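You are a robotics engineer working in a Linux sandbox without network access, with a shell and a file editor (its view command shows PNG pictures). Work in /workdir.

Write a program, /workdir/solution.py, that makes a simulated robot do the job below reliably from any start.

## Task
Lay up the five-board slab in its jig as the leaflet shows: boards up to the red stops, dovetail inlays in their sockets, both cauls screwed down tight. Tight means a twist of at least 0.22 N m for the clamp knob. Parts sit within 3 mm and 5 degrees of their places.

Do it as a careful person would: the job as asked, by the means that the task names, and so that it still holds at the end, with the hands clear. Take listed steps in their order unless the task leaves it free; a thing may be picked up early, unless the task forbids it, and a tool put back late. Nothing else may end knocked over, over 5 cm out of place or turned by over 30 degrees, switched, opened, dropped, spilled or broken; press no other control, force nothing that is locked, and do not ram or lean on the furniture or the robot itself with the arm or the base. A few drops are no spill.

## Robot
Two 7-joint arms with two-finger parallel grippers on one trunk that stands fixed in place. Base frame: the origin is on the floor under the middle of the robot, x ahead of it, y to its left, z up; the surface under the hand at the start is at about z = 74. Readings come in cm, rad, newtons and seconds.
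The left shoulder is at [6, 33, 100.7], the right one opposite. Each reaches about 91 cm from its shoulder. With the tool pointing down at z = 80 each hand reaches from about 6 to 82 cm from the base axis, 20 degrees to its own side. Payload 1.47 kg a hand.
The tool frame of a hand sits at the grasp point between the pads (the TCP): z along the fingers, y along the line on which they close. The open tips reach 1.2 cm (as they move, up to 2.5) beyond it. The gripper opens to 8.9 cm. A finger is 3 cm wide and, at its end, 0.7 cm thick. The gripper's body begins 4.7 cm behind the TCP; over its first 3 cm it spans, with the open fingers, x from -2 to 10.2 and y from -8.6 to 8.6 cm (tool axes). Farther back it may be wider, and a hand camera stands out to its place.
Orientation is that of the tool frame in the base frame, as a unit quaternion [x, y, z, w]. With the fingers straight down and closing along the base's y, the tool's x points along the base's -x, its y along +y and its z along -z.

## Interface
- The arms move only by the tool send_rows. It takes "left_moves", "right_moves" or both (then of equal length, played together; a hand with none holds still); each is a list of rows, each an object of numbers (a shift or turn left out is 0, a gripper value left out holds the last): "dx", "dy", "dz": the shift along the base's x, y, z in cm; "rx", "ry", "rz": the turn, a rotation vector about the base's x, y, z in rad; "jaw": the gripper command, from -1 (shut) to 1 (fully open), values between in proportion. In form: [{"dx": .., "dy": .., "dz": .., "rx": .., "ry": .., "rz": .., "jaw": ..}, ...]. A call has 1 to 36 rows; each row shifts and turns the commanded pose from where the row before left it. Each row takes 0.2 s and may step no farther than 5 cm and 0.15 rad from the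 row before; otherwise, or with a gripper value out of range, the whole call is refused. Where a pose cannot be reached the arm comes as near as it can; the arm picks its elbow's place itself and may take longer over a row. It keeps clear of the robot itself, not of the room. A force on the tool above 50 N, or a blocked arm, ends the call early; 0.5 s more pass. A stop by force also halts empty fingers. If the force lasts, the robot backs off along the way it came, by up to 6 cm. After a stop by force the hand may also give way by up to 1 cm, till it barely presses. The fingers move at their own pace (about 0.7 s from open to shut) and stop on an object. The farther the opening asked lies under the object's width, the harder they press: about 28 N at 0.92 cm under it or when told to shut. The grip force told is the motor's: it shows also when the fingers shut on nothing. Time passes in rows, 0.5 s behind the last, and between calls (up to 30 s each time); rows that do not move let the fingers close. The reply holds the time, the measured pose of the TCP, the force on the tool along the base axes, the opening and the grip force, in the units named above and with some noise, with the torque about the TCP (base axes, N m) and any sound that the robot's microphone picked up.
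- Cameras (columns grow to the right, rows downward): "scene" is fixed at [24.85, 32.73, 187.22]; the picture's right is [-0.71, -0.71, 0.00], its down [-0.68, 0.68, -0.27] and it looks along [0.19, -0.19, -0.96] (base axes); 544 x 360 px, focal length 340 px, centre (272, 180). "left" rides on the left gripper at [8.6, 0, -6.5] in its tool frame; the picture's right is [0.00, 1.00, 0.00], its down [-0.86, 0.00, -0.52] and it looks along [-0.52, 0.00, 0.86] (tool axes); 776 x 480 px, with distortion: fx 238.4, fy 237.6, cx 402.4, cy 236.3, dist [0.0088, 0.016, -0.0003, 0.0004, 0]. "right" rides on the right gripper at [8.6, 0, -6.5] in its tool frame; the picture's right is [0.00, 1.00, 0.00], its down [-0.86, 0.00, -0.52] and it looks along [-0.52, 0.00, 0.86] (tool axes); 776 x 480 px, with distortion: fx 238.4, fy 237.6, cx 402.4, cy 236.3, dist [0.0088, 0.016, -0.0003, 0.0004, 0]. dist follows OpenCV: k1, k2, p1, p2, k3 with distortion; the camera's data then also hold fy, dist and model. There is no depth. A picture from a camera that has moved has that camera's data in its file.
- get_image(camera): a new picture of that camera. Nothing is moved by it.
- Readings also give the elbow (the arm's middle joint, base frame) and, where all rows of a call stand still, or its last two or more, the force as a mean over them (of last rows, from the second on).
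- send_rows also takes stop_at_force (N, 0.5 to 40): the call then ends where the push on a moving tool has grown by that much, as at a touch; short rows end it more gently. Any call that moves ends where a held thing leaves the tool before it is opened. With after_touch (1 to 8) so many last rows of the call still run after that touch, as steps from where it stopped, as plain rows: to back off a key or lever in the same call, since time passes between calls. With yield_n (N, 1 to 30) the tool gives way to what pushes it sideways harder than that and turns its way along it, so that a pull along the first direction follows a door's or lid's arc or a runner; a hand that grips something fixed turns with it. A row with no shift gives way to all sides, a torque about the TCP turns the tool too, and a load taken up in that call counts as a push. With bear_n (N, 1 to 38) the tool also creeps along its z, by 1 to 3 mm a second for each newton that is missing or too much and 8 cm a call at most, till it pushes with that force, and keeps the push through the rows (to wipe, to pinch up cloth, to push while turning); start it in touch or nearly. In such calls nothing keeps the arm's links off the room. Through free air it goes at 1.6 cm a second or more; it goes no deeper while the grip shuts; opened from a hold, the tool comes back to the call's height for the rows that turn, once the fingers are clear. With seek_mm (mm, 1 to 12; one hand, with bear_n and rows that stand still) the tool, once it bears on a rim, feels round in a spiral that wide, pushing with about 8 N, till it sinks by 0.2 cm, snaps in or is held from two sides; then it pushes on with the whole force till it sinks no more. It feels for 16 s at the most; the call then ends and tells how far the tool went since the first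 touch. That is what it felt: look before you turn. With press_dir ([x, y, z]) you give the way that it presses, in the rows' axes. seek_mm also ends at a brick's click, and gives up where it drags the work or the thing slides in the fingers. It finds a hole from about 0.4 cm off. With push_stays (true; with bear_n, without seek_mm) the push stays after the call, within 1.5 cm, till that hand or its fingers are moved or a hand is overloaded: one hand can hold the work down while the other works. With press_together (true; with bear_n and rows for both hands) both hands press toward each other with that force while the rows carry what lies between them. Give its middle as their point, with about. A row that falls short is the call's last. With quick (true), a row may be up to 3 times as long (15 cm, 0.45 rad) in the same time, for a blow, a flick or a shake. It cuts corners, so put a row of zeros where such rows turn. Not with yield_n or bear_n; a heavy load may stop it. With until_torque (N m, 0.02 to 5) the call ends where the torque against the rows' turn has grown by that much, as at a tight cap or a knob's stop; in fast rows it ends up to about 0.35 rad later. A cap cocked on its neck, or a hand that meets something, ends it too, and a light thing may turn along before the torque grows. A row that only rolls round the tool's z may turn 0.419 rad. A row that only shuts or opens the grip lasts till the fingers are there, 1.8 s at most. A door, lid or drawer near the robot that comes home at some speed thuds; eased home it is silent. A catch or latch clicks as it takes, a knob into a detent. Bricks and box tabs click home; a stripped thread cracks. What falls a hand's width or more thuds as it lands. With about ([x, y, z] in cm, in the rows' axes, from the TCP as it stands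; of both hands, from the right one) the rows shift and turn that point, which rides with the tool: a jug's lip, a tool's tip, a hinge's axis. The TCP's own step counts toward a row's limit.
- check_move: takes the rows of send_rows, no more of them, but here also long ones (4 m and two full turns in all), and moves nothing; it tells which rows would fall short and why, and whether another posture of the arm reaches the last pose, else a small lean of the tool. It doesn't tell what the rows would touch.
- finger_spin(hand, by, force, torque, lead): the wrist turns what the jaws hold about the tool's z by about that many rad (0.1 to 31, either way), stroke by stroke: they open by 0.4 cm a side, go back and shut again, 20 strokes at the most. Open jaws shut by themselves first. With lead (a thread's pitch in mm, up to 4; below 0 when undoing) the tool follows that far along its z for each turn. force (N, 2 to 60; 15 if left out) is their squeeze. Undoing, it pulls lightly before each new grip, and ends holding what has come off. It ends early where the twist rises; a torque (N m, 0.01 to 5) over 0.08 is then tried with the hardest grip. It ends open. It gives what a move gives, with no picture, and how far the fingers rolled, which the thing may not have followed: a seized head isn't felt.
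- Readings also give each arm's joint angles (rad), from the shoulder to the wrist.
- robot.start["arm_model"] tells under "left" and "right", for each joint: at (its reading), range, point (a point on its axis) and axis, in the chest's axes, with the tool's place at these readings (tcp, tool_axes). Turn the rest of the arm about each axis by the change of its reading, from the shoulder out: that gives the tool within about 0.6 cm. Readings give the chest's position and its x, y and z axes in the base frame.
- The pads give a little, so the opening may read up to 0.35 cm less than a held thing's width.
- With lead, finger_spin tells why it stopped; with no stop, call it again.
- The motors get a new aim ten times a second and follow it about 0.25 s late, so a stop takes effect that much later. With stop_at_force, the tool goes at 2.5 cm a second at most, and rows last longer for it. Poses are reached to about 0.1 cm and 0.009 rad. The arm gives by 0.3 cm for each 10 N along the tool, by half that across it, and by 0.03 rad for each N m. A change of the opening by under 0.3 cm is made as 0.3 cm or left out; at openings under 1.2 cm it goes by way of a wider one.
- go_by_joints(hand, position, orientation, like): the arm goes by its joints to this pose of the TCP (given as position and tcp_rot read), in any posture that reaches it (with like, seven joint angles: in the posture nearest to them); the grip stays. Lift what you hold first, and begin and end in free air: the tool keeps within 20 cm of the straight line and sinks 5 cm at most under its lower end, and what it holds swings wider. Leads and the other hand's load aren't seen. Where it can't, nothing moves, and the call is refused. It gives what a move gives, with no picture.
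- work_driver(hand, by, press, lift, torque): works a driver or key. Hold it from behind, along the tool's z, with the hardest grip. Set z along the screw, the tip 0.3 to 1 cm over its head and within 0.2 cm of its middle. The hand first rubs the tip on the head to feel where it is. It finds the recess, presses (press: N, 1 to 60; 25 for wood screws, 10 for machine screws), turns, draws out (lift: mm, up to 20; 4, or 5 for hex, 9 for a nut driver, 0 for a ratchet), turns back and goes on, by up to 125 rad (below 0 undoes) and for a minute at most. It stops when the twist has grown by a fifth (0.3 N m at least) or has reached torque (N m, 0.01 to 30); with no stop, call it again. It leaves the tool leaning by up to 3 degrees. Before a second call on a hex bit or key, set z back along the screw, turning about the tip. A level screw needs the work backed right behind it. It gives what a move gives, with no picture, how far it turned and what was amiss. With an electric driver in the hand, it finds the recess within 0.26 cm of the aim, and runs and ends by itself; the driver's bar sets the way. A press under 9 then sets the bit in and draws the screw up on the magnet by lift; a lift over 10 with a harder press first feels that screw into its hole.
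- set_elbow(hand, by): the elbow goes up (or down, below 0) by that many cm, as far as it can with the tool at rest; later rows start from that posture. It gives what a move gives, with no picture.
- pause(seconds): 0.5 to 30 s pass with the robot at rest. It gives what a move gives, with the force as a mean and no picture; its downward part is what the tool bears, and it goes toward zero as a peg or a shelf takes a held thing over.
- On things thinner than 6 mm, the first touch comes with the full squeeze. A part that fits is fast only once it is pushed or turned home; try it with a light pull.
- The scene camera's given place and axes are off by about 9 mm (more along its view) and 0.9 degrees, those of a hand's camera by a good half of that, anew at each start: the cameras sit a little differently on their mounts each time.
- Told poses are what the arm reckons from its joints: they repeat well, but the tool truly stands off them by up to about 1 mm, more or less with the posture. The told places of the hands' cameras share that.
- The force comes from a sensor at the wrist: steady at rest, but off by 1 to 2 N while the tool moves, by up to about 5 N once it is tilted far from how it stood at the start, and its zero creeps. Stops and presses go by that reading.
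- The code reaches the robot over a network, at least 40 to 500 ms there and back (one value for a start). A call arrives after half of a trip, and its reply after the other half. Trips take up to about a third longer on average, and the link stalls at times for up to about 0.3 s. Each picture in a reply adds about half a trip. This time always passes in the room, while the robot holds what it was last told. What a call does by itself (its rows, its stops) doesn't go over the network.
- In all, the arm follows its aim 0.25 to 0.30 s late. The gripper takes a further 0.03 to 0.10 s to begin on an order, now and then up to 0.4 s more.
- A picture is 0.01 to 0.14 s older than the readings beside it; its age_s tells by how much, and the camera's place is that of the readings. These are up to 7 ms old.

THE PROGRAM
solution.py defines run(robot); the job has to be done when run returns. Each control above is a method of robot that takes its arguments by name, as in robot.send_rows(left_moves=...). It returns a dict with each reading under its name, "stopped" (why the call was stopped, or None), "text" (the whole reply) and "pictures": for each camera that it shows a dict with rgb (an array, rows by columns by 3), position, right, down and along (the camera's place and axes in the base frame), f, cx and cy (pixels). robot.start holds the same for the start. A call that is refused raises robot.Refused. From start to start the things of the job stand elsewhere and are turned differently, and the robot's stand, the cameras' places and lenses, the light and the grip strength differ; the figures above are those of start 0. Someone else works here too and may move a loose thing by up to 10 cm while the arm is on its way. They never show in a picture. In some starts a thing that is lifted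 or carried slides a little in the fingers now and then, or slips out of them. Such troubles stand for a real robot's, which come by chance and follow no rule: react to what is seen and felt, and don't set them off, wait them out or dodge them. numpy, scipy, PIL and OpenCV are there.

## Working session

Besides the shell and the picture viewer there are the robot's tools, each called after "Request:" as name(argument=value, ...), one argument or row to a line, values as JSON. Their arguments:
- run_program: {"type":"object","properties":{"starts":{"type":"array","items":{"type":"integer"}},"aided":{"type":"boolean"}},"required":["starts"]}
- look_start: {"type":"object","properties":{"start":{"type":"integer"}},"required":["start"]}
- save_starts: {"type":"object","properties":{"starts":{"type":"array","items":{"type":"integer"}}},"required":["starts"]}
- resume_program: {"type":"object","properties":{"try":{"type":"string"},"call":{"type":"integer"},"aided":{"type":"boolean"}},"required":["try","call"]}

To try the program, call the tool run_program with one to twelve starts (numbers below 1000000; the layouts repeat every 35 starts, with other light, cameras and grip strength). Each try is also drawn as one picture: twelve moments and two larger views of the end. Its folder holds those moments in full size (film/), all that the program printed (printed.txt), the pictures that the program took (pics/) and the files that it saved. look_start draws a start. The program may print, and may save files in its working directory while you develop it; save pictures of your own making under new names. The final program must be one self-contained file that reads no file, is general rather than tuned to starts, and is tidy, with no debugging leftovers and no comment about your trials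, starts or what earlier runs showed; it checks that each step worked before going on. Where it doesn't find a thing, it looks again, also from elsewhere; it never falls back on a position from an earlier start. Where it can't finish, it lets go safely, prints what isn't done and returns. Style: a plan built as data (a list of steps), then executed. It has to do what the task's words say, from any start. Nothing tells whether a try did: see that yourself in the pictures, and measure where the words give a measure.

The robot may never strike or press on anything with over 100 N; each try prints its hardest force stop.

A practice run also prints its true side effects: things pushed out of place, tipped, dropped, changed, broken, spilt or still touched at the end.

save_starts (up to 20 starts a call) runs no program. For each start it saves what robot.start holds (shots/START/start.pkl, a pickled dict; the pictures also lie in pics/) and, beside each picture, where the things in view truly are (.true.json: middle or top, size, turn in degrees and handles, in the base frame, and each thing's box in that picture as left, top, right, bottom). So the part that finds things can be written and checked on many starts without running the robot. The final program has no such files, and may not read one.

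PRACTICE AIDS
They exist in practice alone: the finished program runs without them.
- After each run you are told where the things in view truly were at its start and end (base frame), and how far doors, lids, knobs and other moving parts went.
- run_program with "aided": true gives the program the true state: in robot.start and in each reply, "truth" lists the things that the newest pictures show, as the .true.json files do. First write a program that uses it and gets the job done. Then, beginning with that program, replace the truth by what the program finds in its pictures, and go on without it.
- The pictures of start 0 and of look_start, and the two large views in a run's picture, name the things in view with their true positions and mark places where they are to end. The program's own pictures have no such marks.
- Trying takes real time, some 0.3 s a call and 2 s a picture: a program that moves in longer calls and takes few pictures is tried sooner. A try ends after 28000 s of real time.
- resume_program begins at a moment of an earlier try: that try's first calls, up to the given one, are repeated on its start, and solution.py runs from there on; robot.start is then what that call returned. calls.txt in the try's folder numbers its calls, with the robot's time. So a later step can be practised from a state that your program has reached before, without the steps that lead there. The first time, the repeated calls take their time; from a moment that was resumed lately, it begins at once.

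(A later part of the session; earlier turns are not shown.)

```bash
cd /workdir; cat dev/src/c_arm.py
```

```text
# ---------------------------------------------------------------- the arms

SHOULDERS = {"left": np.array([6.0, 33.0, 100.7]), "right": np.array([6.0, -33.0, 100.7])}
UPPER_ARM, FOREARM, WRIST_OFFSET, TOOL_LENGTH = 29.77, 35.12, 7.6, 24.7
POINT_DOWN = pose_at(roll=180)
HOVER = 4.5


class Trouble(Exception):
    """An attempt did not go as planned; the step may be tried again."""


class OutOfSight(Trouble):
    """A place cannot be looked at as asked; nothing has moved."""


def tool_pose(position, yaw, swing=(0, 0, 0)):
    """A tool that points down with its camera toward the yaw, then swung by a level rotation vector."""
    return twisted(pose_at(*position, yaw) @ POINT_DOWN, np.r_[0, 0, 0, swing])


def yaw_and_swing(tool):
    axis = np.cross([0, 0, -1], tool[:3, 2])
    swing = axis / (np.linalg.norm(axis) + 1e-12) * np.arctan2(np.linalg.norm(axis), -tool[2, 2])
    return heading(twisted(tool, np.r_[0, 0, 0, -swing])), swing


def tips_at(x, y, z, opening, yaw, tilt=0.0, lean=0.0):
    """The tool pose that puts the middle of the finger tips at a point; tilt points them toward the camera's side."""
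    return pose_at(x, y, z, yaw, -tilt, lean) @ pose_at(z=tip_reach(opening)) @ POINT_DOWN


def backed(tool, way):
    """The tool drawn up in the plane between its fingers."""
    up = np.array([0, 0, 1]) - tool[2, 1] * tool[:3, 1]
    return shifted(tool, way * up / np.linalg.norm(up))


@lru_cache(maxsize=None)
def hand_balls(opening):
    """The hand as balls (x, y, z, radius) in the tool frame."""
    tip, pad = tip_reach(opening), opening / 2
    knee = np.interp(opening, [0, 5.3, MAX_OPENING], [4.2, 6.4, 7.7]), np.interp(opening, [0, MAX_OPENING], [-4.5, -6.5])
    half = [(x, pad + radius, tip - back, radius)
            for back, radius in ((0.3, 0.37), (1.1, 0.6), (2.0, 0.62), (3.0, 0.62))
            for x in np.linspace(radius - 1.55, 1.55 - radius, 5)]
    half += [(0, *spot, 1.15) for spot in np.linspace((pad + 0.8, tip - 4.6), knee, 4)]
    half += [(x, y, z, 1.5) for x in (-1.2, 1.2) for y in (0.8, 2.4, 4.0) for z in (-5.8, -9)]
    half += [(-4.5, 0.6, -8.8, 1.6), (-4.5, 0.6, -11, 1.6), (9.4, 0, -8, 2.2), (6, 0, -10.7, 1.3)]
    half += [(0, 0.8, -back, 4.6) for back in (13, 18, 23, 28)]
    return np.vstack([half, np.multiply(half, [1, -1, 1, 1])])


class Link:
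    """The robot, with its newest readings."""

    def __init__(self, robot):
        self.robot, self.readings = robot, robot.start

    def call(self, control, **arguments):
        try:
            reply = getattr(self.robot, control)(**arguments)
        except self.robot.Refused as refusal:
            raise Trouble(f"{control} was refused: {refusal}") from refusal
        if "clock" in reply:
            self.readings = reply
        return reply


class Arm:
    """One arm. Rows are steps from the commanded pose, which is not told, so `aim` keeps track of it."""

    def __init__(self, link, name):
        self.link, self.name, self.shoulder = link, name, SHOULDERS[name]
        self.side = 1 if name == "left" else -1
        self.aim = self.tool
        self.mount = self.bench_tint = None
        self.load = self.load_pose = self.taken_at = None
        self.dropped = False

    def reading(self, what):
        return self.link.readings[f"{self.name}_{what}"]

    @property
    def tool(self):
        tool = pose_at(*self.reading("position"))
        tool[:3, :3] = Rotation.from_quat(self.reading("tcp_rot")).as_matrix()
        return tool

    @property
    def opening(self):
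        return round(float(np.clip(self.reading("gripper_width"), 0, MAX_OPENING)), 2)

    @property
    def force(self):
        return np.array(self.link.readings.get(f"{self.name}_mean force", self.reading("force")))

    @property
    def holding(self):
        return not self.dropped and self.opening > 0.6

    def posture(self, tool):
        """For the arm in one plane with the tool: shoulder-to-wrist distance, wrist bend, last joint's roll."""
        reach = tool[:3, 3] - TOOL_LENGTH * tool[:3, 2] - self.shoulder
        x, y, down = reach @ tool[:3, :3]
        out = np.hypot(x, y) - WRIST_OFFSET
        stretch = np.hypot(out, down)
        fold = np.arccos(np.clip((stretch ** 2 + FOREARM ** 2 - UPPER_ARM ** 2) / (2 * stretch * FOREARM), -1, 1))
        return stretch, 77.25 - np.degrees(np.arctan2(down, out) + fold), np.degrees(np.arctan2(y, x))

    def crowds_trunk(self, tool):
        """Whether the hand or the wrist comes too near the trunk or the other shoulder."""
        ends = apply(tool, [(0, 0, 0), (0, 0, -TOOL_LENGTH)])[:, :2]
        return ends[:, 0].min() < 14 or np.linalg.norm(ends - self.shoulder[:2] * [1, -1], axis=1).min() < 23

    def strain(self, tool):
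        """How awkward a pose is for the arm; infinite where it is out of reach or near a dead spot."""
        stretch, bend, roll = self.posture(tool)
        if not 17 < stretch < 64.0 or abs(roll) > 150 or bend < (12 if stretch < 54 else -18) or self.crowds_trunk(tool):
            return np.inf
        return max(0, stretch - 61) / 3 + max(0, abs(roll) - 115) / 35 + max(0, 21 - stretch) / 4

    def effort(self, tool):
        """The strain of coming down to a pose."""
        return max(self.strain(tool), self.strain(backed(tool, HOVER)))

    def send(self, rows, **options):
        """Run the rows, and tell why the robot stopped early if it did."""
        stopped = self.link.call("send_rows", **{f"{self.name}_moves": rows}, **options)["stopped"]
        if stopped:
            self.aim = self.tool
            self.dropped |= "left the tool" in stopped
        return stopped

    def line(self, start, end, pace):
        """Poses, one a row, that ease from start to end without rolling the last joint through its stop."""
        states = []
        for tool in (start, end):
            yaw, swing = yaw_and_swing(tool)
            roll = np.degrees(self.side * self.reading("joint angles")[6]) if tool is self.aim else self.posture(tool)[2]
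            out = tool[:3, 3] - self.shoulder
            near = np.degrees(np.arctan2(out[1], out[0])) + roll
            states.append(np.r_[tool[:3, 3], np.radians(near + wrap(yaw - near)), swing])
        change = states[1] - states[0]
        if abs(wrap(np.degrees(change[3]))) < 15:
            change[3] = np.radians(wrap(np.degrees(change[3])))
        need = max(np.linalg.norm(change[:3]) / pace, (abs(change[3]) + np.linalg.norm(change[4:])) / 0.14)
        speeds = np.r_[0.3, 0.7, np.ones(int(np.ceil(need)) - 2), 0.7, 0.3] if need > 1 else np.ones(1)
        states = [states[0] + share * change for share in np.cumsum(speeds) / speeds.sum()]
        return [tool_pose(state[:3], np.degrees(state[3]), state[4:]) for state in states]

    def route(self, stations, pace):
        return [tool for start, end in zip([self.aim, *stations], stations) for tool in self.line(start, end, pace)]

    def rows(self, poses):
        return [dict(zip(("dx", "dy", "dz", "rx", "ry", "rz"), twist_between(start, end).tolist()))
                for start, end in zip([self.aim, *poses], poses)]

    def follow(self, poses, **options):
        """Go through the poses, and tell why the robot stopped early if it did."""
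        for first in range(0, len(poses), 36):
            batch = poses[first:first + 36]
            stopped = self.send(self.rows(batch), **options)
            short = distance(self.tool, batch[-1]) > 1.0
            self.aim = self.tool if stopped or short else batch[-1]
            if self.load and not self.holding:
                raise Trouble(f"the {self.load.kind.name} slipped out of the fingers")
            if stopped:
                return stopped
            if short:
                raise Trouble(f"the {self.name} arm fell short")
        return None

    def move(self, *stations, pace=4.0):
        """A move through free air."""
        stopped = self.follow(self.route(stations, min(pace, 2.5) if self.load else pace))
        if stopped:
            raise Trouble(stopped)
        error = twist_between(self.aim, self.tool)
        self.aim = twisted(self.aim, error * (0.3 if np.linalg.norm(error * [1, 1, 1, 15, 15, 15]) < 0.35 else 1))

    def feel(self, target, newtons, pace=0.3):
        """Move toward the target till something pushes back, and tell whether something did."""
        return bool(self.follow(self.route([target], pace), stop_at_force=newtons))

    def withdraw(self, height):
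        """Feel the way up to a height from wherever the hand has got stuck, and take the aim from there."""
        for _ in range(4):
            if self.tool[2, 3] < height - 0.5:
                with suppress(Trouble):
                    self.feel(backed(self.aim, height - self.tool[2, 3]), 15, 0.5)
        self.send([{}, {}])
        self.aim = self.tool

    def settle(self, target, points, tolerance):
        """Trim the aim till the given points of the tool stand over their targets: the joints move in small steps."""
        for trial in range(9):
            if np.linalg.norm((apply(self.tool, points) - apply(target, points))[:, :2], axis=1).max() < tolerance * (1 + trial / 8):
                return
            self.move(raised(target, 0.12 * (trial % 3)))

    def turn(self, angle, centre, rate, **options):
        """Turn the tool about the upright through a point, by at most the rate (rad) a row; tell why it stopped early."""
        if self.aim[2, 2] > -0.999:
            rate, options = min(rate, 0.14), {**options, "about": (centre - self.aim[:3, 3]).tolist()}
        else:
            centre = self.aim[:3, 3]
        count = int(np.ceil(abs(np.radians(angle)) / rate))
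        stopped = self.send([{"rz": float(np.radians(angle)) / count}] * count, **options)
        if not stopped:
            self.aim = pose_at(*centre, angle) @ shifted(self.aim, -centre)
        return stopped

    def twist(self, centre):
        """The torque (N m) with which something resists a clockwise turn about the upright through a point."""
        return self.reading("wrist_torque")[2] + np.cross(self.tool[:3, 3] - centre, self.force)[2] / 100

    def jaws(self, opening):
        opening = min(opening, MAX_OPENING)
        if abs(opening - self.opening) > 0.15:
            self.send([{"jaw": 2 * opening / MAX_OPENING - 1}])

    @property
    def contortion(self):
        """How far the joints have wandered from the posture with the elbow up; from 1 on that matters."""
        joints = self.reading("joint angles")
        return max(abs(joints[0]) / 1.8, abs(joints[2]) / 1.6, abs(joints[4]) / 1.3, 0.7 * (joints[5] < 0))

    def tidy(self):
        """Bring the elbow back up; the hand must be high above the bench."""
        out = self.tool[:3, 3] - self.shoulder
        like = [-self.side * np.arctan2(out[1], out[0]), 0, 0, self.reading("joint angles")[3], 0, 1,
                self.side * np.radians(self.posture(self.tool)[2])]
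        self.link.call("go_by_joints", hand=self.name, position=self.reading("position"),
                       orientation=self.reading("tcp_rot"), like=[float(angle) for angle in like])
        self.aim = self.tool

    def picture(self):
        self.send([{}])
        picture = self.link.call("get_image", camera=self.name)["pictures"][self.name]
        return View(picture, self.tool, self.opening, self.mount, self.bench_tint)
```

```bash
cd /workdir; cat dev/src/d_bench.py
```

```text
# ---------------------------------------------------------------- the bench

STOCK = {**{kind: 1 for kind in BOARD_KINDS}, CAUL: 2, INLAY: 7, KNOB: 4}
TILTS = (0, 10, -10, 20, -20, 30, -30, 38, 45, 52)
SPARES = (2.0, 1.3, 0.8)  # how much wider than a part the jaws open, as there is room
FLAT = 5.0  # a part that slants less than this lies flat


@dataclass(eq=False)
class Grip:
    """A way to hold a part: the tool's pose in the part's frame. Only an exact grip will do for fitting it."""
    tool: np.ndarray
    width: float
    cost: float
    exact: bool


def grip_at(x, y, z, width, yaw, tilt, cost, exact, lean=0.0):
    z = max(z, 0.25 + 1.5 * abs(np.sin(np.radians(tilt))) + (width / 2 + 1.1) * abs(np.sin(np.radians(lean))))
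    return Grip(tips_at(x, y, z, width, yaw, tilt, lean), width, cost + abs(tilt) / 12 + abs(lean) / 3, exact)


def small_grip(z, width, yaw, tilt, cost, exact, aside=0.0):
    """A grip that keeps the pads on the middle of a small part however far the hand is tilted."""
    ahead = 0.8 * np.sin(np.radians(tilt)) + aside
    return grip_at(*apply(pose_at(yaw=yaw), [ahead, 0, z]), width, yaw, tilt, cost, exact)


@lru_cache(maxsize=None)
def flat_grips(kind):
    """The grips for a part that lies on its proper face."""
    if kind is INLAY:
        return [small_grip(1.2, 3.6, yaw, tilt, 0, True) for yaw in (90, -90) for tilt in TILTS[:5]]
    if kind is KNOB:
        return [small_grip(0.55, KNOB_WIDTH, yaw, tilt, 0, True) for yaw in range(0, 360, 45) for tilt in TILTS[:5]]
    if kind is CAUL:
        return [grip_at(sign * along, 0, 0.3, 3.0, 90 - 90 * sign, tilt, abs(along) / 6, along == 5.7 and abs(tilt) <= 20)
                for sign in (1, -1) for along in (0, 3, -3, 5.7, -5.7) for tilt in TILTS[:6]]
    return [grip_at(0, along, 0.3, BOARD_WIDTH, yaw, tilt, (along / 4) ** 2, lean == 0, lean)
            for yaw in (90, -90) for along in (0, 2, -2, 4, -4, 6, -6) for tilt in TILTS[:7] for lean in (0, 5, -5, 9, -9)]


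def rough_grips(kind, pose, cost):
    """Grips from above that will do to shift a part, whichever way it lies."""
    corners, level_axis = apply(pose, kind.shape.corners), pose[:3, np.argmin(abs(pose[2, :3]))]
    frame = pose_at(*Thing(kind, pose).middle[:2], corners[:, 2].min(), np.degrees(np.arctan2(level_axis[1], level_axis[0])))
    to_part = inverse(pose) @ frame
    for yaw in range(0, 360, 15):
        closing = (to_part @ pose_at(yaw=yaw))[:3, 1]
        width, squareness = np.ptp(kind.shape.corners @ closing), kind.face_toward(closing) @ closing
        for tilt, aside, depth in product(TILTS, (0, 1, -1), (1.8, 0.8)) if width < 5.2 else ():
            extra = cost + 4 * (squareness < 0.99) + 3 * abs(aside) + 3 * (depth < 1)
            grip = small_grip(np.ptp(corners[:, 2]) - depth, width, yaw, tilt, extra, False, aside * (1 if kind.small else 3))
            grip.tool = to_part @ grip.tool
            yield grip


def grips_for(kind, pose, exact):
    """The grips for a part at a pose; a small part that does not lie flat cannot be gripped exactly."""
    askew = slant(pose) > FLAT
    grips = [grip for grip in flat_grips(kind) if grip.exact or not exact] if slant(pose) < (FLAT if kind.small else 45) else []
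    if not exact and (kind.small or askew):
        grips += rough_grips(kind, kind.levelled(pose), 0)
        grips += rough_grips(kind, pose, 4) if askew else ()
    return grips


class Bench:
    """What is known of the things on the bench, and where a hand can go among them."""

    def __init__(self):
        self.jig, self.things, self.lost = None, [], []

    @property
    def level(self):
        return BENCH_Z if self.jig is None else self.jig[2, 3]

    def loose(self, kind=None):
        return [thing for thing in self.things if thing.kind in STOCK and not thing.placed and kind in (None, thing.kind)]

    def missing(self, kind):
        return sum(thing.kind is kind for thing in self.things) < STOCK[kind]

    def lose(self, thing):
        """Note that a thing is no longer where it was thought to be, but probably near there."""
        self.things, thing.placed = self.others(thing), False
        thing.failures += 1
        self.lost.append(thing)

    def add(self, kind, pose):
        """Note a thing that has come into sight: the nearest lost one of its kind, if there is any."""
        kin = [thing for thing in self.lost if thing.kind is kind]
        found = min(kin, key=lambda thing: distance(thing.pose, pose), default=Thing(kind, pose))
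        found.pose = kind.levelled(pose) if slant(pose) < FLAT * kind.small + 1 else pose
        self.lost = [thing for thing in self.lost if thing is not found]
        self.things.append(found)

    def in_place(self, kind, place, leeway=0.2):
        """The part that sits in a place, however it got there, or None; it may be higher by the leeway."""
        for thing in self.things:
            x, y, z = (inverse(place) @ thing.pose)[:3, 3]
            turn = wrap(heading(thing.pose) - heading(place), kind.period) * (kind is not KNOB)
            if thing.kind is kind and np.hypot(x, y) < 0.35 and -0.3 < z < leeway and max(slant(thing.pose), abs(turn)) < FLAT:
                thing.placed = True
                return thing
        return None

    def others(self, *things):
        return [thing for thing in self.things if thing not in things]

    def clearance(self, points, radii=0.0, ignore=None):
        least = np.inf
        for thing in self.others(ignore):
            if np.min(np.linalg.norm(points - thing.pose[:3, 3], axis=1) - radii) < thing.kind.shape.radius + 3:
                least = min(least, np.min(thing.kind.shape.gap(thing.pose, points) - radii))
        return least

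    def hand_clearance(self, tool, opening, ignore=None):
        balls = hand_balls(round(opening, 1))
        points = apply(tool, balls[:, :3])
        if np.min(points[:, 2] - balls[:, 3]) < self.level:
            return -1.0
        return self.clearance(points, balls[:, 3], ignore)

    def leeway(self, arm, poses):
        """How much more room than they need the hand and its load have on their way through these poses."""
        balls = hand_balls(round(arm.opening, 1))
        if arm.load:
            load = apply(arm.load_pose, arm.load.kind.shape.points)
            balls = np.vstack([balls, np.c_[load, np.zeros(len(load))]])
        halfway = [twisted(a, twist_between(a, b) / 2) for a, b in zip(poses, poses[1:])]
        gaps = [self.clearance(apply(tool, balls[:, :3]), balls[:, 3]) for tool in [arm.aim, *halfway, *poses]]
        return min(*gaps, 2) - min(1.5, gaps[0] - 0.15, gaps[-1] - 0.15)

    def travel(self, arm, target):
        """Take the hand to a pose in free air, no higher than the things in between require."""
        start, floor = arm.aim, max(arm.aim[2, 3], target[2, 3])
        ways = [[target]] if not arm.load and min(start[2, 3], target[2, 3]) > self.level + 6.5 else []
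        for height in floor + np.arange(0, 14, 1.5):
            up, over = raised(start, height - start[2, 3]), raised(target, height - target[2, 3])
            ways.append([up, over, target])
        for height, back in product((floor, floor + 3, floor + 8, floor + 13), (8, 16)):
            up, over = raised(start, height - start[2, 3]), raised(target, height - target[2, 3])
            detour = [shifted(up, [-back, 0, 0]), shifted(over, [-back, 0, 0])]
            ways += [[up, *detour, over, target], [*detour, target]]
        narrow = []
        for stations in ways:
            poses = arm.route(stations, 2.5)
            if max(arm.posture(tool)[0] for tool in poses) < max(64.5, arm.posture(start)[0] + 0.1):
                narrow.append((self.leeway(arm, poses), stations))
                if narrow[-1][0] > 0:
                    return arm.move(*stations)
        leeway, stations = max(narrow, key=lambda way: way[0], default=(-np.inf, None))
        if leeway < -1.5 or arm.follow(arm.route(stations, 0.5), stop_at_force=6):
            raise Trouble(f"no clear way for the {arm.name} hand")

    def viewpoint(self, arm, points, yaws):
        """The nearest pose from which the hand's camera has all the points in sight."""
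        middle, options = (points.min(axis=0) + points.max(axis=0)) / 2, []
        home = (arm.shoulder - middle) * [1, 1, 0]
        home /= np.linalg.norm(home)
        for rank, yaw in enumerate(yaws):
            tool = tool_pose(middle, yaw)
            for height, angle, back in product((14, 17, 20, 24, 28, 33, 39), (0, 10, 20, 30), (-12, -6, 0, 4, 8, 13, 19, 26)):
                eye = tool[:3, 0] * height * np.tan(np.radians(angle)) + home * back + [0, 0, height]
                options.append((np.linalg.norm(eye) + 0.3 * abs(back) + 3 * rank, shifted(tool, eye - tool[:3, :3] @ CAMERA_SEAT)))
        for _, tool in sorted(options, key=lambda option: option[0]):
            x, y, z = (apply(inverse(tool), points) - CAMERA_SEAT).T
            inward, aside = np.degrees(np.arctan2(-x, z)), abs(y) / np.hypot(x, z)
            in_sight = (inward > -8) & (((inward < 36) & (aside < 1.15)) | ((inward < 55) & (aside < 0.2)))
            if in_sight.all() and arm.strain(tool) < 0.7 and self.hand_clearance(tool, MAX_OPENING) > 2:
                return tool
        return None

    def remeasure(self, view, thing):
        span = search_span(0.5, 0.5, yaw=8 if thing.kind.small else 2)
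        return fit_edges([view], thing.kind.shape, thing.pose, span, others=self.others(thing))

    def observe(self, view, middle, half):
        """Bring the loose things around a point up to date with a picture."""
        for thing in self.loose():
            if np.linalg.norm(thing.pose[:2, 3] - middle[:2]) < half:
                fit = self.remeasure(view, thing)
                if fit.support > thing.least_support and fit.seen > 0.7:
                    thing.pose = fit.pose
                elif fit.seen > 0.8:
                    self.lose(thing)
        for kind in STOCK:
            if kind.small or self.missing(kind):
                for fit in detect(view, kind, self.level, self.things, middle, half + (0 if kind.small else 14)):
                    self.add(kind, fit.pose)

    def opening_for(self, tool, width, ignore, spares=SPARES):
        """How wide the jaws can be on the way down to a grip, or None if there is no room."""
        for spare in spares:
            if all(self.hand_clearance(backed(tool, lift), width + spare, ignore) > 0.2 * spare for lift in (0, 2, HOVER)):
                return width + spare
        return None

    def holds(self, arms, thing, pose, exact):
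        """The (cost, arm, grip) by which a thing at a pose is within reach, the cheapest first."""
        holds = [(grip.cost + arm.effort(pose @ grip.tool), arm, grip) for grip, arm in product(grips_for(thing.kind, pose, exact), arms)]
        return sorted((hold for hold in holds if np.isfinite(hold[0])), key=lambda hold: hold[0])

    def roomy_holds(self, arms, thing, pose, spares=SPARES):
        """The holds, exact or not, for which the fingers have room."""
        return (hold for hold in self.holds(arms, thing, pose, False) if self.opening_for(pose @ hold[2].tool, hold[2].width, thing, spares))

    def transfer(self, arms, thing, pose, goals, exact):
        """The cheapest (cost, arm, grip, goal) that takes a thing from a pose to one of the goals, or None."""
        best = None
        for cost, arm, grip in self.holds(arms, thing, pose, exact):
            if best and cost >= best[0]:
                break
            ends = [(arm.effort(goal @ grip.tool) + abs(arm.posture(goal @ grip.tool)[2] - arm.posture(pose @ grip.tool)[2]) / 400, goal)
                    for goal in goals]
            ends = sorted((end for end in ends if np.isfinite(end[0])), key=lambda end: end[0])
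            opening = self.opening_for(pose @ grip.tool, grip.width, thing) if ends else None
            for extra, goal in ends if opening else ():
                if self.opening_for(goal @ grip.tool, grip.width, thing, (0.8,)):
                    total = cost + extra + (grip.width + 2.0 - opening)
                    best = min(best or (np.inf,), (total, arm, grip, goal), key=lambda option: option[0])
                    break
        return best

    def stroke_for(self, arms, knob):
        """The (arm, grip, angle) for long clockwise strokes at a knob on its stud, with the hand as upright as may be."""
        for (tilt, angle), arm, yaw in product(((0, 270), (0, 225), (0, 180), (0, 135), (16, 135), (16, 90), (24, 90), (24, 45)),
                                               arms, range(0, 360, 45)):
            grip = small_grip(0.5, KNOB_WIDTH, yaw, tilt, 0, True)
            tools = [knob.pose @ pose_at(yaw=-turn) @ grip.tool for turn in range(0, angle + 1, 15)]
            if all(np.isfinite(arm.effort(tool)) and self.hand_clearance(tool, KNOB_WIDTH + 1.2, knob) > 0.15 for tool in tools):
                return arm, grip, angle
        raise Trouble("the knob cannot be reached for turning")

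    def slide_for(self, arms, thing):
        """The (arm, tool, shift) by which finger tips pressed on a part can slide it to where it can be gripped, or None."""
        kind = thing.kind
        frame = pose_at(*thing.middle, heading(thing.pose) + 90 * np.argmax(kind.size[:2]))
        outline = apply(thing.pose, kind.shape.points)
        outline, top = outline[outline[:, 2] > thing.middle[2] - 0.5], np.ptp(kind.heights(kind.levelled(thing.pose))) / 2
        least, slides = min(0, self.clearance(outline, ignore=thing)) - 0.15, []
        for way, direction in product((1.5, 3, 5, 8, 12), range(0, 360, 45 if kind.small else 90)):
            shift = way * (frame @ pose_at(yaw=direction))[:3, 0]
            on_bench = apply(inverse(self.jig), thing.middle + shift)[0] > -STUD_X or shift[0] > -0.3
            if on_bench and all(self.clearance(outline + share * shift, ignore=thing) > least for share in (0.25, 0.5, 0.75, 1)):
                holds = islice(self.roomy_holds(arms, thing, shifted(thing.pose, shift), (2.0,)), 1)
                slides += [(cost + way / 4, shift, direction % 180 == 0 and not kind.small) for cost, _, _ in holds]
        for _, shift, lengthwise in sorted(slides, key=lambda slide: slide[0]):
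            leads = np.array([8, 11, 4, 0]) * np.sign(shift @ frame[:3, 0]) if lengthwise else [0]
            for tilt, lead, arm, yaw in product((0, 20, 38), leads, arms, range(0, 360, 45)):
                press = frame @ tips_at(lead, 0, top + 1.5 * np.sin(np.radians(tilt)), 0, yaw, tilt)
                tools = [shifted(press, share * shift) for share in (0, 0.3, 0.6, 1)]
                if all(np.isfinite(arm.effort(tool)) and self.hand_clearance(tool, 0, thing) > 0 for tool in tools):
                    return arm, press, shift
        return None

    def resting_places(self, thing):
        """Free spots beside the jig, or on the slab, where a part can be set down to be gripped anew."""
        if thing.kind.small:
            spots = [(x, y, 0) for x in (-13, -8, -3, 2, 7, 12) for y in (-20, -25, -30, -36, -42, 21, 30)]
            if sum(other.placed for other in self.things) >= len(BOARDS):
                spots += [(x, y, SLAB_TOP) for x in (-7.7, -3.3, 1.1, 5.5) for y in (-RAIL_Y, RAIL_Y - 0.5)]
        elif thing.kind is CAUL:
            spots = [(x, y, 0) for x in (-3, 2) for y in (-19, -22, -26, -30, -35)]
        else:
            spots = [(x, y, 0) for x in (-13, -7, 0, 7, 12) for y in (31, 36)]
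        for spot in spots:
            turns = range(0, 360, 45 if thing.kind.small else 180)
            poses = [self.jig @ pose_at(*spot, yaw) for yaw in turns]
            lift = 1.6 if spot[2] else 0
            yield from (pose for pose in poses if self.clearance(apply(raised(pose, lift), thing.kind.shape.points[::3]), ignore=thing) > 1.5)

    def landings(self, thing):
        """Pairs of a pose at which to let a part go and the pose in which it then lies.

        A part on its side is let go on an edge, so near to upright that it falls that way, or else
        as it is. One that is upside down is first laid on its side.
        """
        kind = thing.kind
        face = kind.face_toward(thing.pose[2, :3])
        angles = {1: [(0, 0)], 0: [(20 if kind.small else 41, 0), (90, 90)], -1: [(105, 90)]}[round(face[2])]
        faces = [(0, 1, 0), (0, -1, 0)] if face[2] < 0 else [face]
        for place, pair, face in product(self.resting_places(thing), angles, faces):
            poses = [kind.tipped(place, face, angle) for angle in pair]
            yield [raised(pose, place[2, 3] - kind.heights(pose).min()) for pose in poses]

    def relay(self, arms, thing, goals):
        """The (cost, arm, grip, landing) for a place from which the part can go to a goal, or is at least better off."""
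        holds, options = list(islice(self.roomy_holds(arms, thing, thing.pose), 12 if slant(thing.pose) < 45 else 30)), []
        for landing, (cost, arm, grip) in product(self.landings(thing) if holds else (), holds):
            tool = landing[0] @ grip.tool
            if tool[2, 2] < -0.55 and abs(tool[2, 1]) < (0.4 if thing.kind.small else 0.8):
                turn = abs(arm.posture(tool)[2] - arm.posture(thing.pose @ grip.tool)[2])
                way = distance(thing.pose, tool) + distance(tool, goals[0])
                options.append((cost + arm.effort(tool) + turn / 200 + way / 30 + 8 * (1 + tool[2, 2]), arm, grip, landing))
        better, tried = None, set()
        for option in sorted(options, key=lambda option: option[0]):
            cost, arm, grip, (pose, rest) = option
            if np.isfinite(cost) and not (better and slant(rest) > FLAT) and id(rest) not in tried and self.opening_for(pose @ grip.tool, grip.width, thing, (1.3,)):
                tried.add(id(rest))
                if self.transfer(arms, thing, rest, goals, True):
                    return option
                if slant(thing.pose) > FLAT or np.linalg.norm(rest[:2, 3]) < np.linalg.norm(thing.pose[:2, 3]) - 4:
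                    better = better or option
        return better
```

```bash
cd /workdir; sed -n 1,310p dev/src/e_job.py
```

```text
# ---------------------------------------------------------------- the work


def board_place(index):
    return pose_at(STOP_X - (index + 0.5) * BOARD_WIDTH, FENCE_Y - BOARD_LENGTH / 2, RAIL_TOP)


class Joiner:
    """The skills that the plan's steps call on."""

    def __init__(self, robot):
        self.link = Link(robot)
        self.arms = [Arm(self.link, name) for name in SHOULDERS]
        self.left, self.right = self.arms
        self.bench = Bench()
        self.parked = set()
        self.upset = False

    # ---- getting about and looking

    def park(self, arm):
        if arm not in self.parked:
            yaw = np.clip(wrap(heading(arm.aim)), -90, 90)
            self.bench.travel(arm, tool_pose([40, arm.side * 58, self.bench.level + 28], yaw))
            self.parked.add(arm)
            if arm.contortion > 0.6:
                arm.tidy()

    def go(self, arm, target):
        """Travel with one arm, with the other out of its way."""
        self.park(self.left if arm is self.right else self.right)
        if arm.contortion > 1 and not arm.load:
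            self.park(arm)
        self.parked.discard(arm)
        self.bench.travel(arm, target)

    def look(self, arms, points, yaws=None):
        """A picture of the points, by the first of the arms that can take one."""
        for arm in arms:
            turns = yaws or sorted(range(-135, 181, 45), key=lambda yaw: abs(wrap(yaw - heading(arm.aim))))
            viewpoint = self.bench.viewpoint(arm, points, turns)
            if viewpoint is not None:
                self.go(arm, viewpoint)
                arm.jaws(MAX_OPENING)
                return arm.picture()
        raise OutOfSight("no camera can be brought to see the place")

    def area(self, x0, x1, y0, y1, z=0.0):
        return apply(self.bench.jig, prism(rectangle(x0, x1, y0, y1), z, z))

    def nearest_arms(self, point):
        return sorted(self.arms, key=lambda arm: np.linalg.norm(point - arm.shoulder) + 15 * (arm in self.parked))

    def find_fixtures(self):
        """Find the jig and the leaflet's stand, roughly, from high up."""
        for x, y in product((44, 36), (14, 26, 2)):
            self.go(self.left, tool_pose([x, y, BENCH_Z + 38], 90))
            view = self.left.picture()
            fit = find_jig(view)
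            if not fit:
                continue
            jig = Thing(JIG, pose_at(*fit.pose[:2, 3], BENCH_Z, heading(fit.pose)))
            view.camera = jig.pose @ inverse(fit.pose) @ view.camera
            view.bench_tint = view.common_tints(jig.pose[:3, 3], 19, [jig])[0]
            leaflet = find_leaflet(view, jig.pose)
            if leaflet:
                self.bench.jig, self.bench.things = jig.pose, [jig, Thing(LEAFLET, leaflet.pose)]
                return
        raise Trouble("the jig and its leaflet are not in sight")

    def calibrate(self, name):
        """Find a camera's true mount from pictures of the jig and a touch on its plate."""
        arm, bench, sightings = getattr(self, name), self.bench, []
        for yaw in arm.side * np.array([90, 0, -90]):
            view = self.look([arm], self.area(-11, 11, -11, 11, 2), [yaw, yaw - 20, yaw + 20, yaw - 40, yaw + 40])
            sightings.append((view, find_jig(view, bench.jig)))
        if not all(fit for _, fit in sightings):
            raise Trouble("the jig is not clear in the pictures")
        touch = bench.jig @ tips_at(-7, 3 * arm.side, PLATE_TOP, 3.0, -90 * arm.side)
        arm.jaws(3.0)
        self.go(arm, raised(touch, 2 * HOVER))
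        arm.move(raised(touch, 2))
        if not arm.feel(raised(touch, -2), 3, 0.15):
            raise Trouble("the jig's plate was not felt")
        arm.follow([raised(arm.aim, -0.1)])
        level = arm.tool[2, 3] - tip_reach(arm.opening) - PLATE_TOP
        arm.move(raised(touch, 2 * HOVER))
        mount, jig, misfit = solve_mount(sightings, level)
        if misfit > 2.5:
            raise Trouble("the pictures of the jig do not agree")
        for fixture in bench.things:
            fixture.pose = jig @ inverse(bench.jig) @ fixture.pose
        arm.mount, bench.jig = mount, jig
        arm.bench_tint = np.median([view.common_tints(jig[:3, 3], 19, bench.things)[0] for view, _ in sightings], axis=0)

    def survey(self, kinds=tuple(STOCK)):
        """Look the bench over, from more and more places, till all parts of these kinds are accounted for."""
        areas = [(-18, 28, 16, 46), (-18, 28, -44, -14), (-18, 28, -60, -34), (-18, 28, 30, 58), (-22, 26, -16, 16),
                 (14, 32, 0, 30), (14, 32, -34, -6), (10, 32, -56, -30), (14, 34, 24, 52),
                 (-20, 4, -38, -14), (-20, 4, -58, -34), (-20, 4, 16, 44), (-6, 16, -44, -16), (-6, 16, 18, 46)]
        for area in areas:
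            if not any(self.bench.missing(kind) for kind in kinds):
                return
            points = self.area(*area)
            middle = points.mean(axis=0)
            with suppress(OutOfSight):
                self.bench.observe(self.look(self.nearest_arms(middle), points), middle, 34)

    def look_round(self, kind, spot, half):
        """Look at a patch from three sides for a part that lies anyhow; return the pictures and its fit, if any."""
        middle, views = np.r_[spot[:2], self.bench.level], []
        points = np.array(prism(polygon(half, 8, *spot[:2]), spot[2] - 2, spot[2] + 2))
        for yaws in ((-80, -50, -110, -140), (0, 25, -25), (80, 50, 110, 140)):
            with suppress(OutOfSight):
                views.append(self.look(self.nearest_arms(middle), points, yaws))
        fit = locate(views, kind, self.bench.things, middle, half + max(kind.size) / 2) if len(views) > 1 else None
        return views, fit

    def hunt(self, kind, near, patches):
        """Search so many patches of the bench, the nearest to a point first, for a stray part."""
        bench = self.bench
        grid = apply(bench.jig, list(product((-9, 8, 24), range(-51, 52, 17), [2.5])))
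        for spot in sorted([np.r_[near[:2], bench.level + 2.5], *grid], key=lambda spot: np.linalg.norm(spot - near))[:patches]:
            if not bench.missing(kind):
                return
            views, fit = self.look_round(kind, spot, 10)
            if fit and kind.small:
                fit = self.look_round(kind, Thing(kind, fit.pose).middle, 4)[1]
            if fit:
                bench.add(kind, fit.pose)
            for view in views:
                bench.observe(view, spot, 16)

    def find_lost(self):
        for thing in list(self.bench.lost):
            self.hunt(thing.kind, thing.middle, 6)
            self.bench.lost = [other for other in self.bench.lost if other is not thing]

    def loose_parts(self, kind, place):
        """The loose parts of a kind, the handiest for a place first; one that lies on the jig must go first."""
        bench = self.bench
        self.find_lost()
        if not bench.loose(kind):
            self.survey([kind])
        if not bench.loose(kind):
            self.hunt(kind, place[:3, 3], 22)
        things = sorted(bench.loose(kind), key=lambda thing: thing.failures + distance(thing.pose, place) / 100)
        if not things:
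            raise Trouble(f"no {kind.name} is in sight")
        return [thing for thing in things if thing.middle[2] > bench.level + 2 and thing.failures < 4] or things

    def look_closely(self, arm, thing, yaw):
        """Look at a thing and its neighbours, and tell whether it still lies where it was."""
        before = thing.pose
        view = self.look([arm], apply(thing.pose, thing.kind.shape.corners), [yaw + turn for turn in (0, 30, -30, 60, -60, 90, -90, 180)])
        self.bench.observe(view, before[:3, 3], 16)
        return thing in self.bench.things and distance(before, thing.pose) < 0.7

    # ---- taking and carrying

    def pick(self, arm, thing, grip):
        bench, kind, target = self.bench, thing.kind, thing.pose @ grip.tool
        opening = bench.opening_for(target, grip.width, thing, (*SPARES, 0.6))
        if not opening:
            raise Trouble(f"no room for the fingers at the {kind.name}")
        arm.jaws(opening)
        self.go(arm, backed(target, HOVER))
        fit = bench.remeasure(arm.picture(), thing)
        if fit.support < thing.least_support - 0.1 * kind.small or distance(fit.pose, thing.pose) > 0.5:
            self.miss(thing, f"the {kind.name} is no longer where it was")
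        if arm.feel(target, 5, 0.45) and distance(arm.tool, target) > 0.3:
            self.miss(thing, f"the fingers met something above the {kind.name}")
        arm.jaws(0)
        if arm.opening < 0.6 or (grip.exact and abs(arm.opening - grip.width + 0.1) > 0.4):
            self.miss(thing, f"the fingers missed the {kind.name}")
        offset = twist_between(inverse(grip.tool), inverse(arm.tool) @ thing.pose)
        arm.load, arm.load_pose = thing, twisted(inverse(grip.tool), offset * [1, 0, 1, 0, 1, 0])
        arm.taken_at, arm.dropped = target, False
        bench.things.remove(thing)
        bottom = kind.heights(thing.pose).min() - bench.level
        if arm.feel(raised(target, max(HOVER, (STUD_TOP + 1 - bottom) * (kind is CAUL and bottom > 1))), 12, 0.5):
            raise Trouble(f"the {kind.name} is caught on something")
        if not kind.small:
            self.inspect_load(arm)

    def miss(self, thing, complaint):
        self.bench.lose(thing)
        raise Trouble(complaint)

    def inspect_load(self, arm):
        """Measure how the part sits in the fingers now, and return the picture."""
        view, kind, tool = arm.picture(), arm.load.kind, arm.tool
        if kind.small:
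            spans, slack = [search_span(y=0.1, z=0.9)], [0.005, 0.005, 0.3, 0.001, 0.001, 0.001]
        else:
            spans = [search_span(x=0.6 * wide, y=0.2, z=0.5 * wide, pitch=5 * wide) for wide in (0.4, 1, 2)]
            slack = [0.5, 0.1, 0.3, 0.015, 0.15, 0.015]
        fits = [fit_edges([view], kind.shape, tool @ arm.load_pose, span, np.array(slack), axes=tool[:3, :3]) for span in spans]
        best = max(fits, key=lambda fit: fit.support + 0.04 * (fit is fits[0]))
        if best.support < (0.3 if kind.small else arm.load.least_support):
            raise Trouble(f"the {kind.name} is not clear in the fingers")
        slide = twist_between(arm.load_pose, inverse(tool) @ best.pose)
        arm.load_pose = twisted(arm.load_pose, slide * ([0, 0, slide[2] > 0.2, 0, 0, 0] if kind.small else [1, 0, 1, 0, 1, 0]))
        return view

    def carry(self, arm, pose):
        """Bring the load to a pose in free air, whatever it does in the fingers; return the last picture."""
        for _ in range(4):
            self.go(arm, pose @ inverse(arm.load_pose))
            view = self.inspect_load(arm)
            error = twist_between(arm.tool @ arm.load_pose, pose)
            if np.linalg.norm(error[:3]) < 0.5 and np.linalg.norm(error[3:]) < 0.05:
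                return view
        raise Trouble(f"the {arm.load.kind.name} keeps moving in the fingers")

    def release(self, arm, spare=0.9):
        thing, arm.load = arm.load, None
        thing.pose = arm.tool @ arm.load_pose
        self.bench.things.append(thing)
        arm.jaws(arm.opening + spare)
        arm.move(backed(arm.aim, HOVER), pace=2)
        return thing

    def set_down(self, arm, pose):
        """Set the load down exactly, with a new look at it if it touches too soon."""
        for _ in range(3):
            self.carry(arm, raised(pose, 3.2))
            target = pose @ inverse(arm.load_pose)
            arm.feel(raised(target, -0.3), 4)
            if arm.tool[2, 3] - target[2, 3] < 0.5:
                return self.release(arm)
        raise Trouble(f"the {arm.load.kind.name} met something on its way down")

    def set_aside(self, arm, target):
        """Lower the load by feel to where the tool is at about the target, and let go."""
        self.go(arm, raised(target, HOVER))
        arm.feel(raised(target, -0.8), 4, 0.4)
        return self.release(arm, 1.3)

    def drag_nearer(self, thing):
        """Hook the finger tips behind a long part that is too far to grip, and draw it toward the robot."""
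        if thing.kind.small or thing.middle[2] > self.bench.level + 1.5:
            return False
        across = 0 if thing.kind in BOARD_KINDS else 90
        for pull, tilt, along, arm, side in product((11, 7, 4), (10, 20, 30, 38, 45, 50), (0, 3, -3), self.arms, (0, 180)):
            frame, slope = thing.pose @ pose_at(yaw=across + side), np.radians(tilt)
            behind = min(thing.kind.size[:2]) / 2 + 0.7 + np.tan(slope) + 1.5 * np.cos(slope)
            hook = frame @ tips_at(behind, along, 1.0 + 1.5 * np.sin(slope), 7.0, 0, tilt)
            drawn = -pull * frame[:3, 0]
            if (drawn[0] < 0 and all(np.isfinite(arm.strain(tool)) for tool in (hook, raised(hook, HOVER), shifted(hook, drawn)))
                    and all(self.bench.hand_clearance(shifted(hook, share * drawn), 7.0, thing) > 0.5 for share in (0, 0.5, 1))
                    and all(self.bench.clearance(apply(thing.pose, thing.kind.shape.points) + share * drawn, ignore=thing) > 0.3 + 1.5 * (share == 1)
                            for share in (0.3, 0.6, 1))):
                if self.look_closely(arm, thing, heading(hook)):
                    arm.jaws(7.0)
                    self.go(arm, raised(hook, HOVER))
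                    if not arm.feel(hook, 5):
                        arm.feel(shifted(hook, drawn), 12, 0.5)
                        thing.pose = shifted(thing.pose, drawn * max(0, distance(arm.tool, hook) - 0.8) / pull)
                    arm.move(raised(arm.aim, HOVER))
                return True
        return False

    def slide_clear(self, thing):
        """Press the finger tips on a part that lies too close to others to be gripped, and slide it away from them."""
        slide = self.bench.slide_for(self.nearest_arms(thing.middle), thing)
        if slide:
            arm, press, shift = slide
            arm.jaws(0)
            self.go(arm, raised(press, HOVER))
            if arm.feel(raised(press, -0.8), 4):
                arm.follow([raised(arm.aim, -0.4)])
                arm.feel(shifted(arm.aim, shift), 18, 0.5)
            arm.move(raised(arm.aim, HOVER), pace=2)
            thing.pose = shifted(thing.pose, (arm.tool - press)[:3, 3] * [1, 1, 0])
            self.bench.lose(thing)
        return bool(slide)

    def fetch(self, kind, place):
        """Take a loose part of the kind in a grip that can bring it to the place; return the arm and the goal."""
        bench = self.bench
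        goals = [place @ pose_at(yaw=turn) for turn in np.arange(0, 360, kind.period)]
        for _ in range(12):
            things = self.loose_parts(kind, place)
            direct = [(thing, bench.transfer(self.arms, thing, thing.pose, goals, True)) for thing in things]
            direct = sorted(((thing, plan) for thing, plan in direct if plan), key=lambda pair: pair[1][0] + pair[0].failures)
            relayed = ((thing, bench.relay(self.arms, thing, goals)) for thing in things)
            thing, plan = next((pair for pair in direct or relayed if pair[1]), (None, None))
            if not plan:
                if not any(self.drag_nearer(thing) or self.slide_clear(thing) for thing in things):
                    self.miss(things[0], f"no way to grip the {kind.name}")
                continue
            _, arm, grip, goal = plan
            if self.look_closely(arm, thing, heading(thing.pose @ grip.tool)):
                self.pick(arm, thing, grip)
                if direct:
                    return arm, goal
                let_go_at, rest = goal
                self.set_aside(arm, let_go_at @ inverse(arm.load_pose)).pose = rest
                if slant(rest) < FLAT < slant(let_go_at):
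                    bench.lose(thing)
        raise Trouble(f"the {kind.name} could not be brought into a good grip")

    # ---- boards

    def push(self, x, y, direction, travel):
        """Push the boards from a point of their outline (jig frame) along x or y till they are held by the jig."""
        jig, opening = self.bench.jig, 6.0
        back = np.multiply(direction, [2.2, opening / 2 + 1.9, 0])
        way = jig[:3, :3] @ np.array(direction, float)
```

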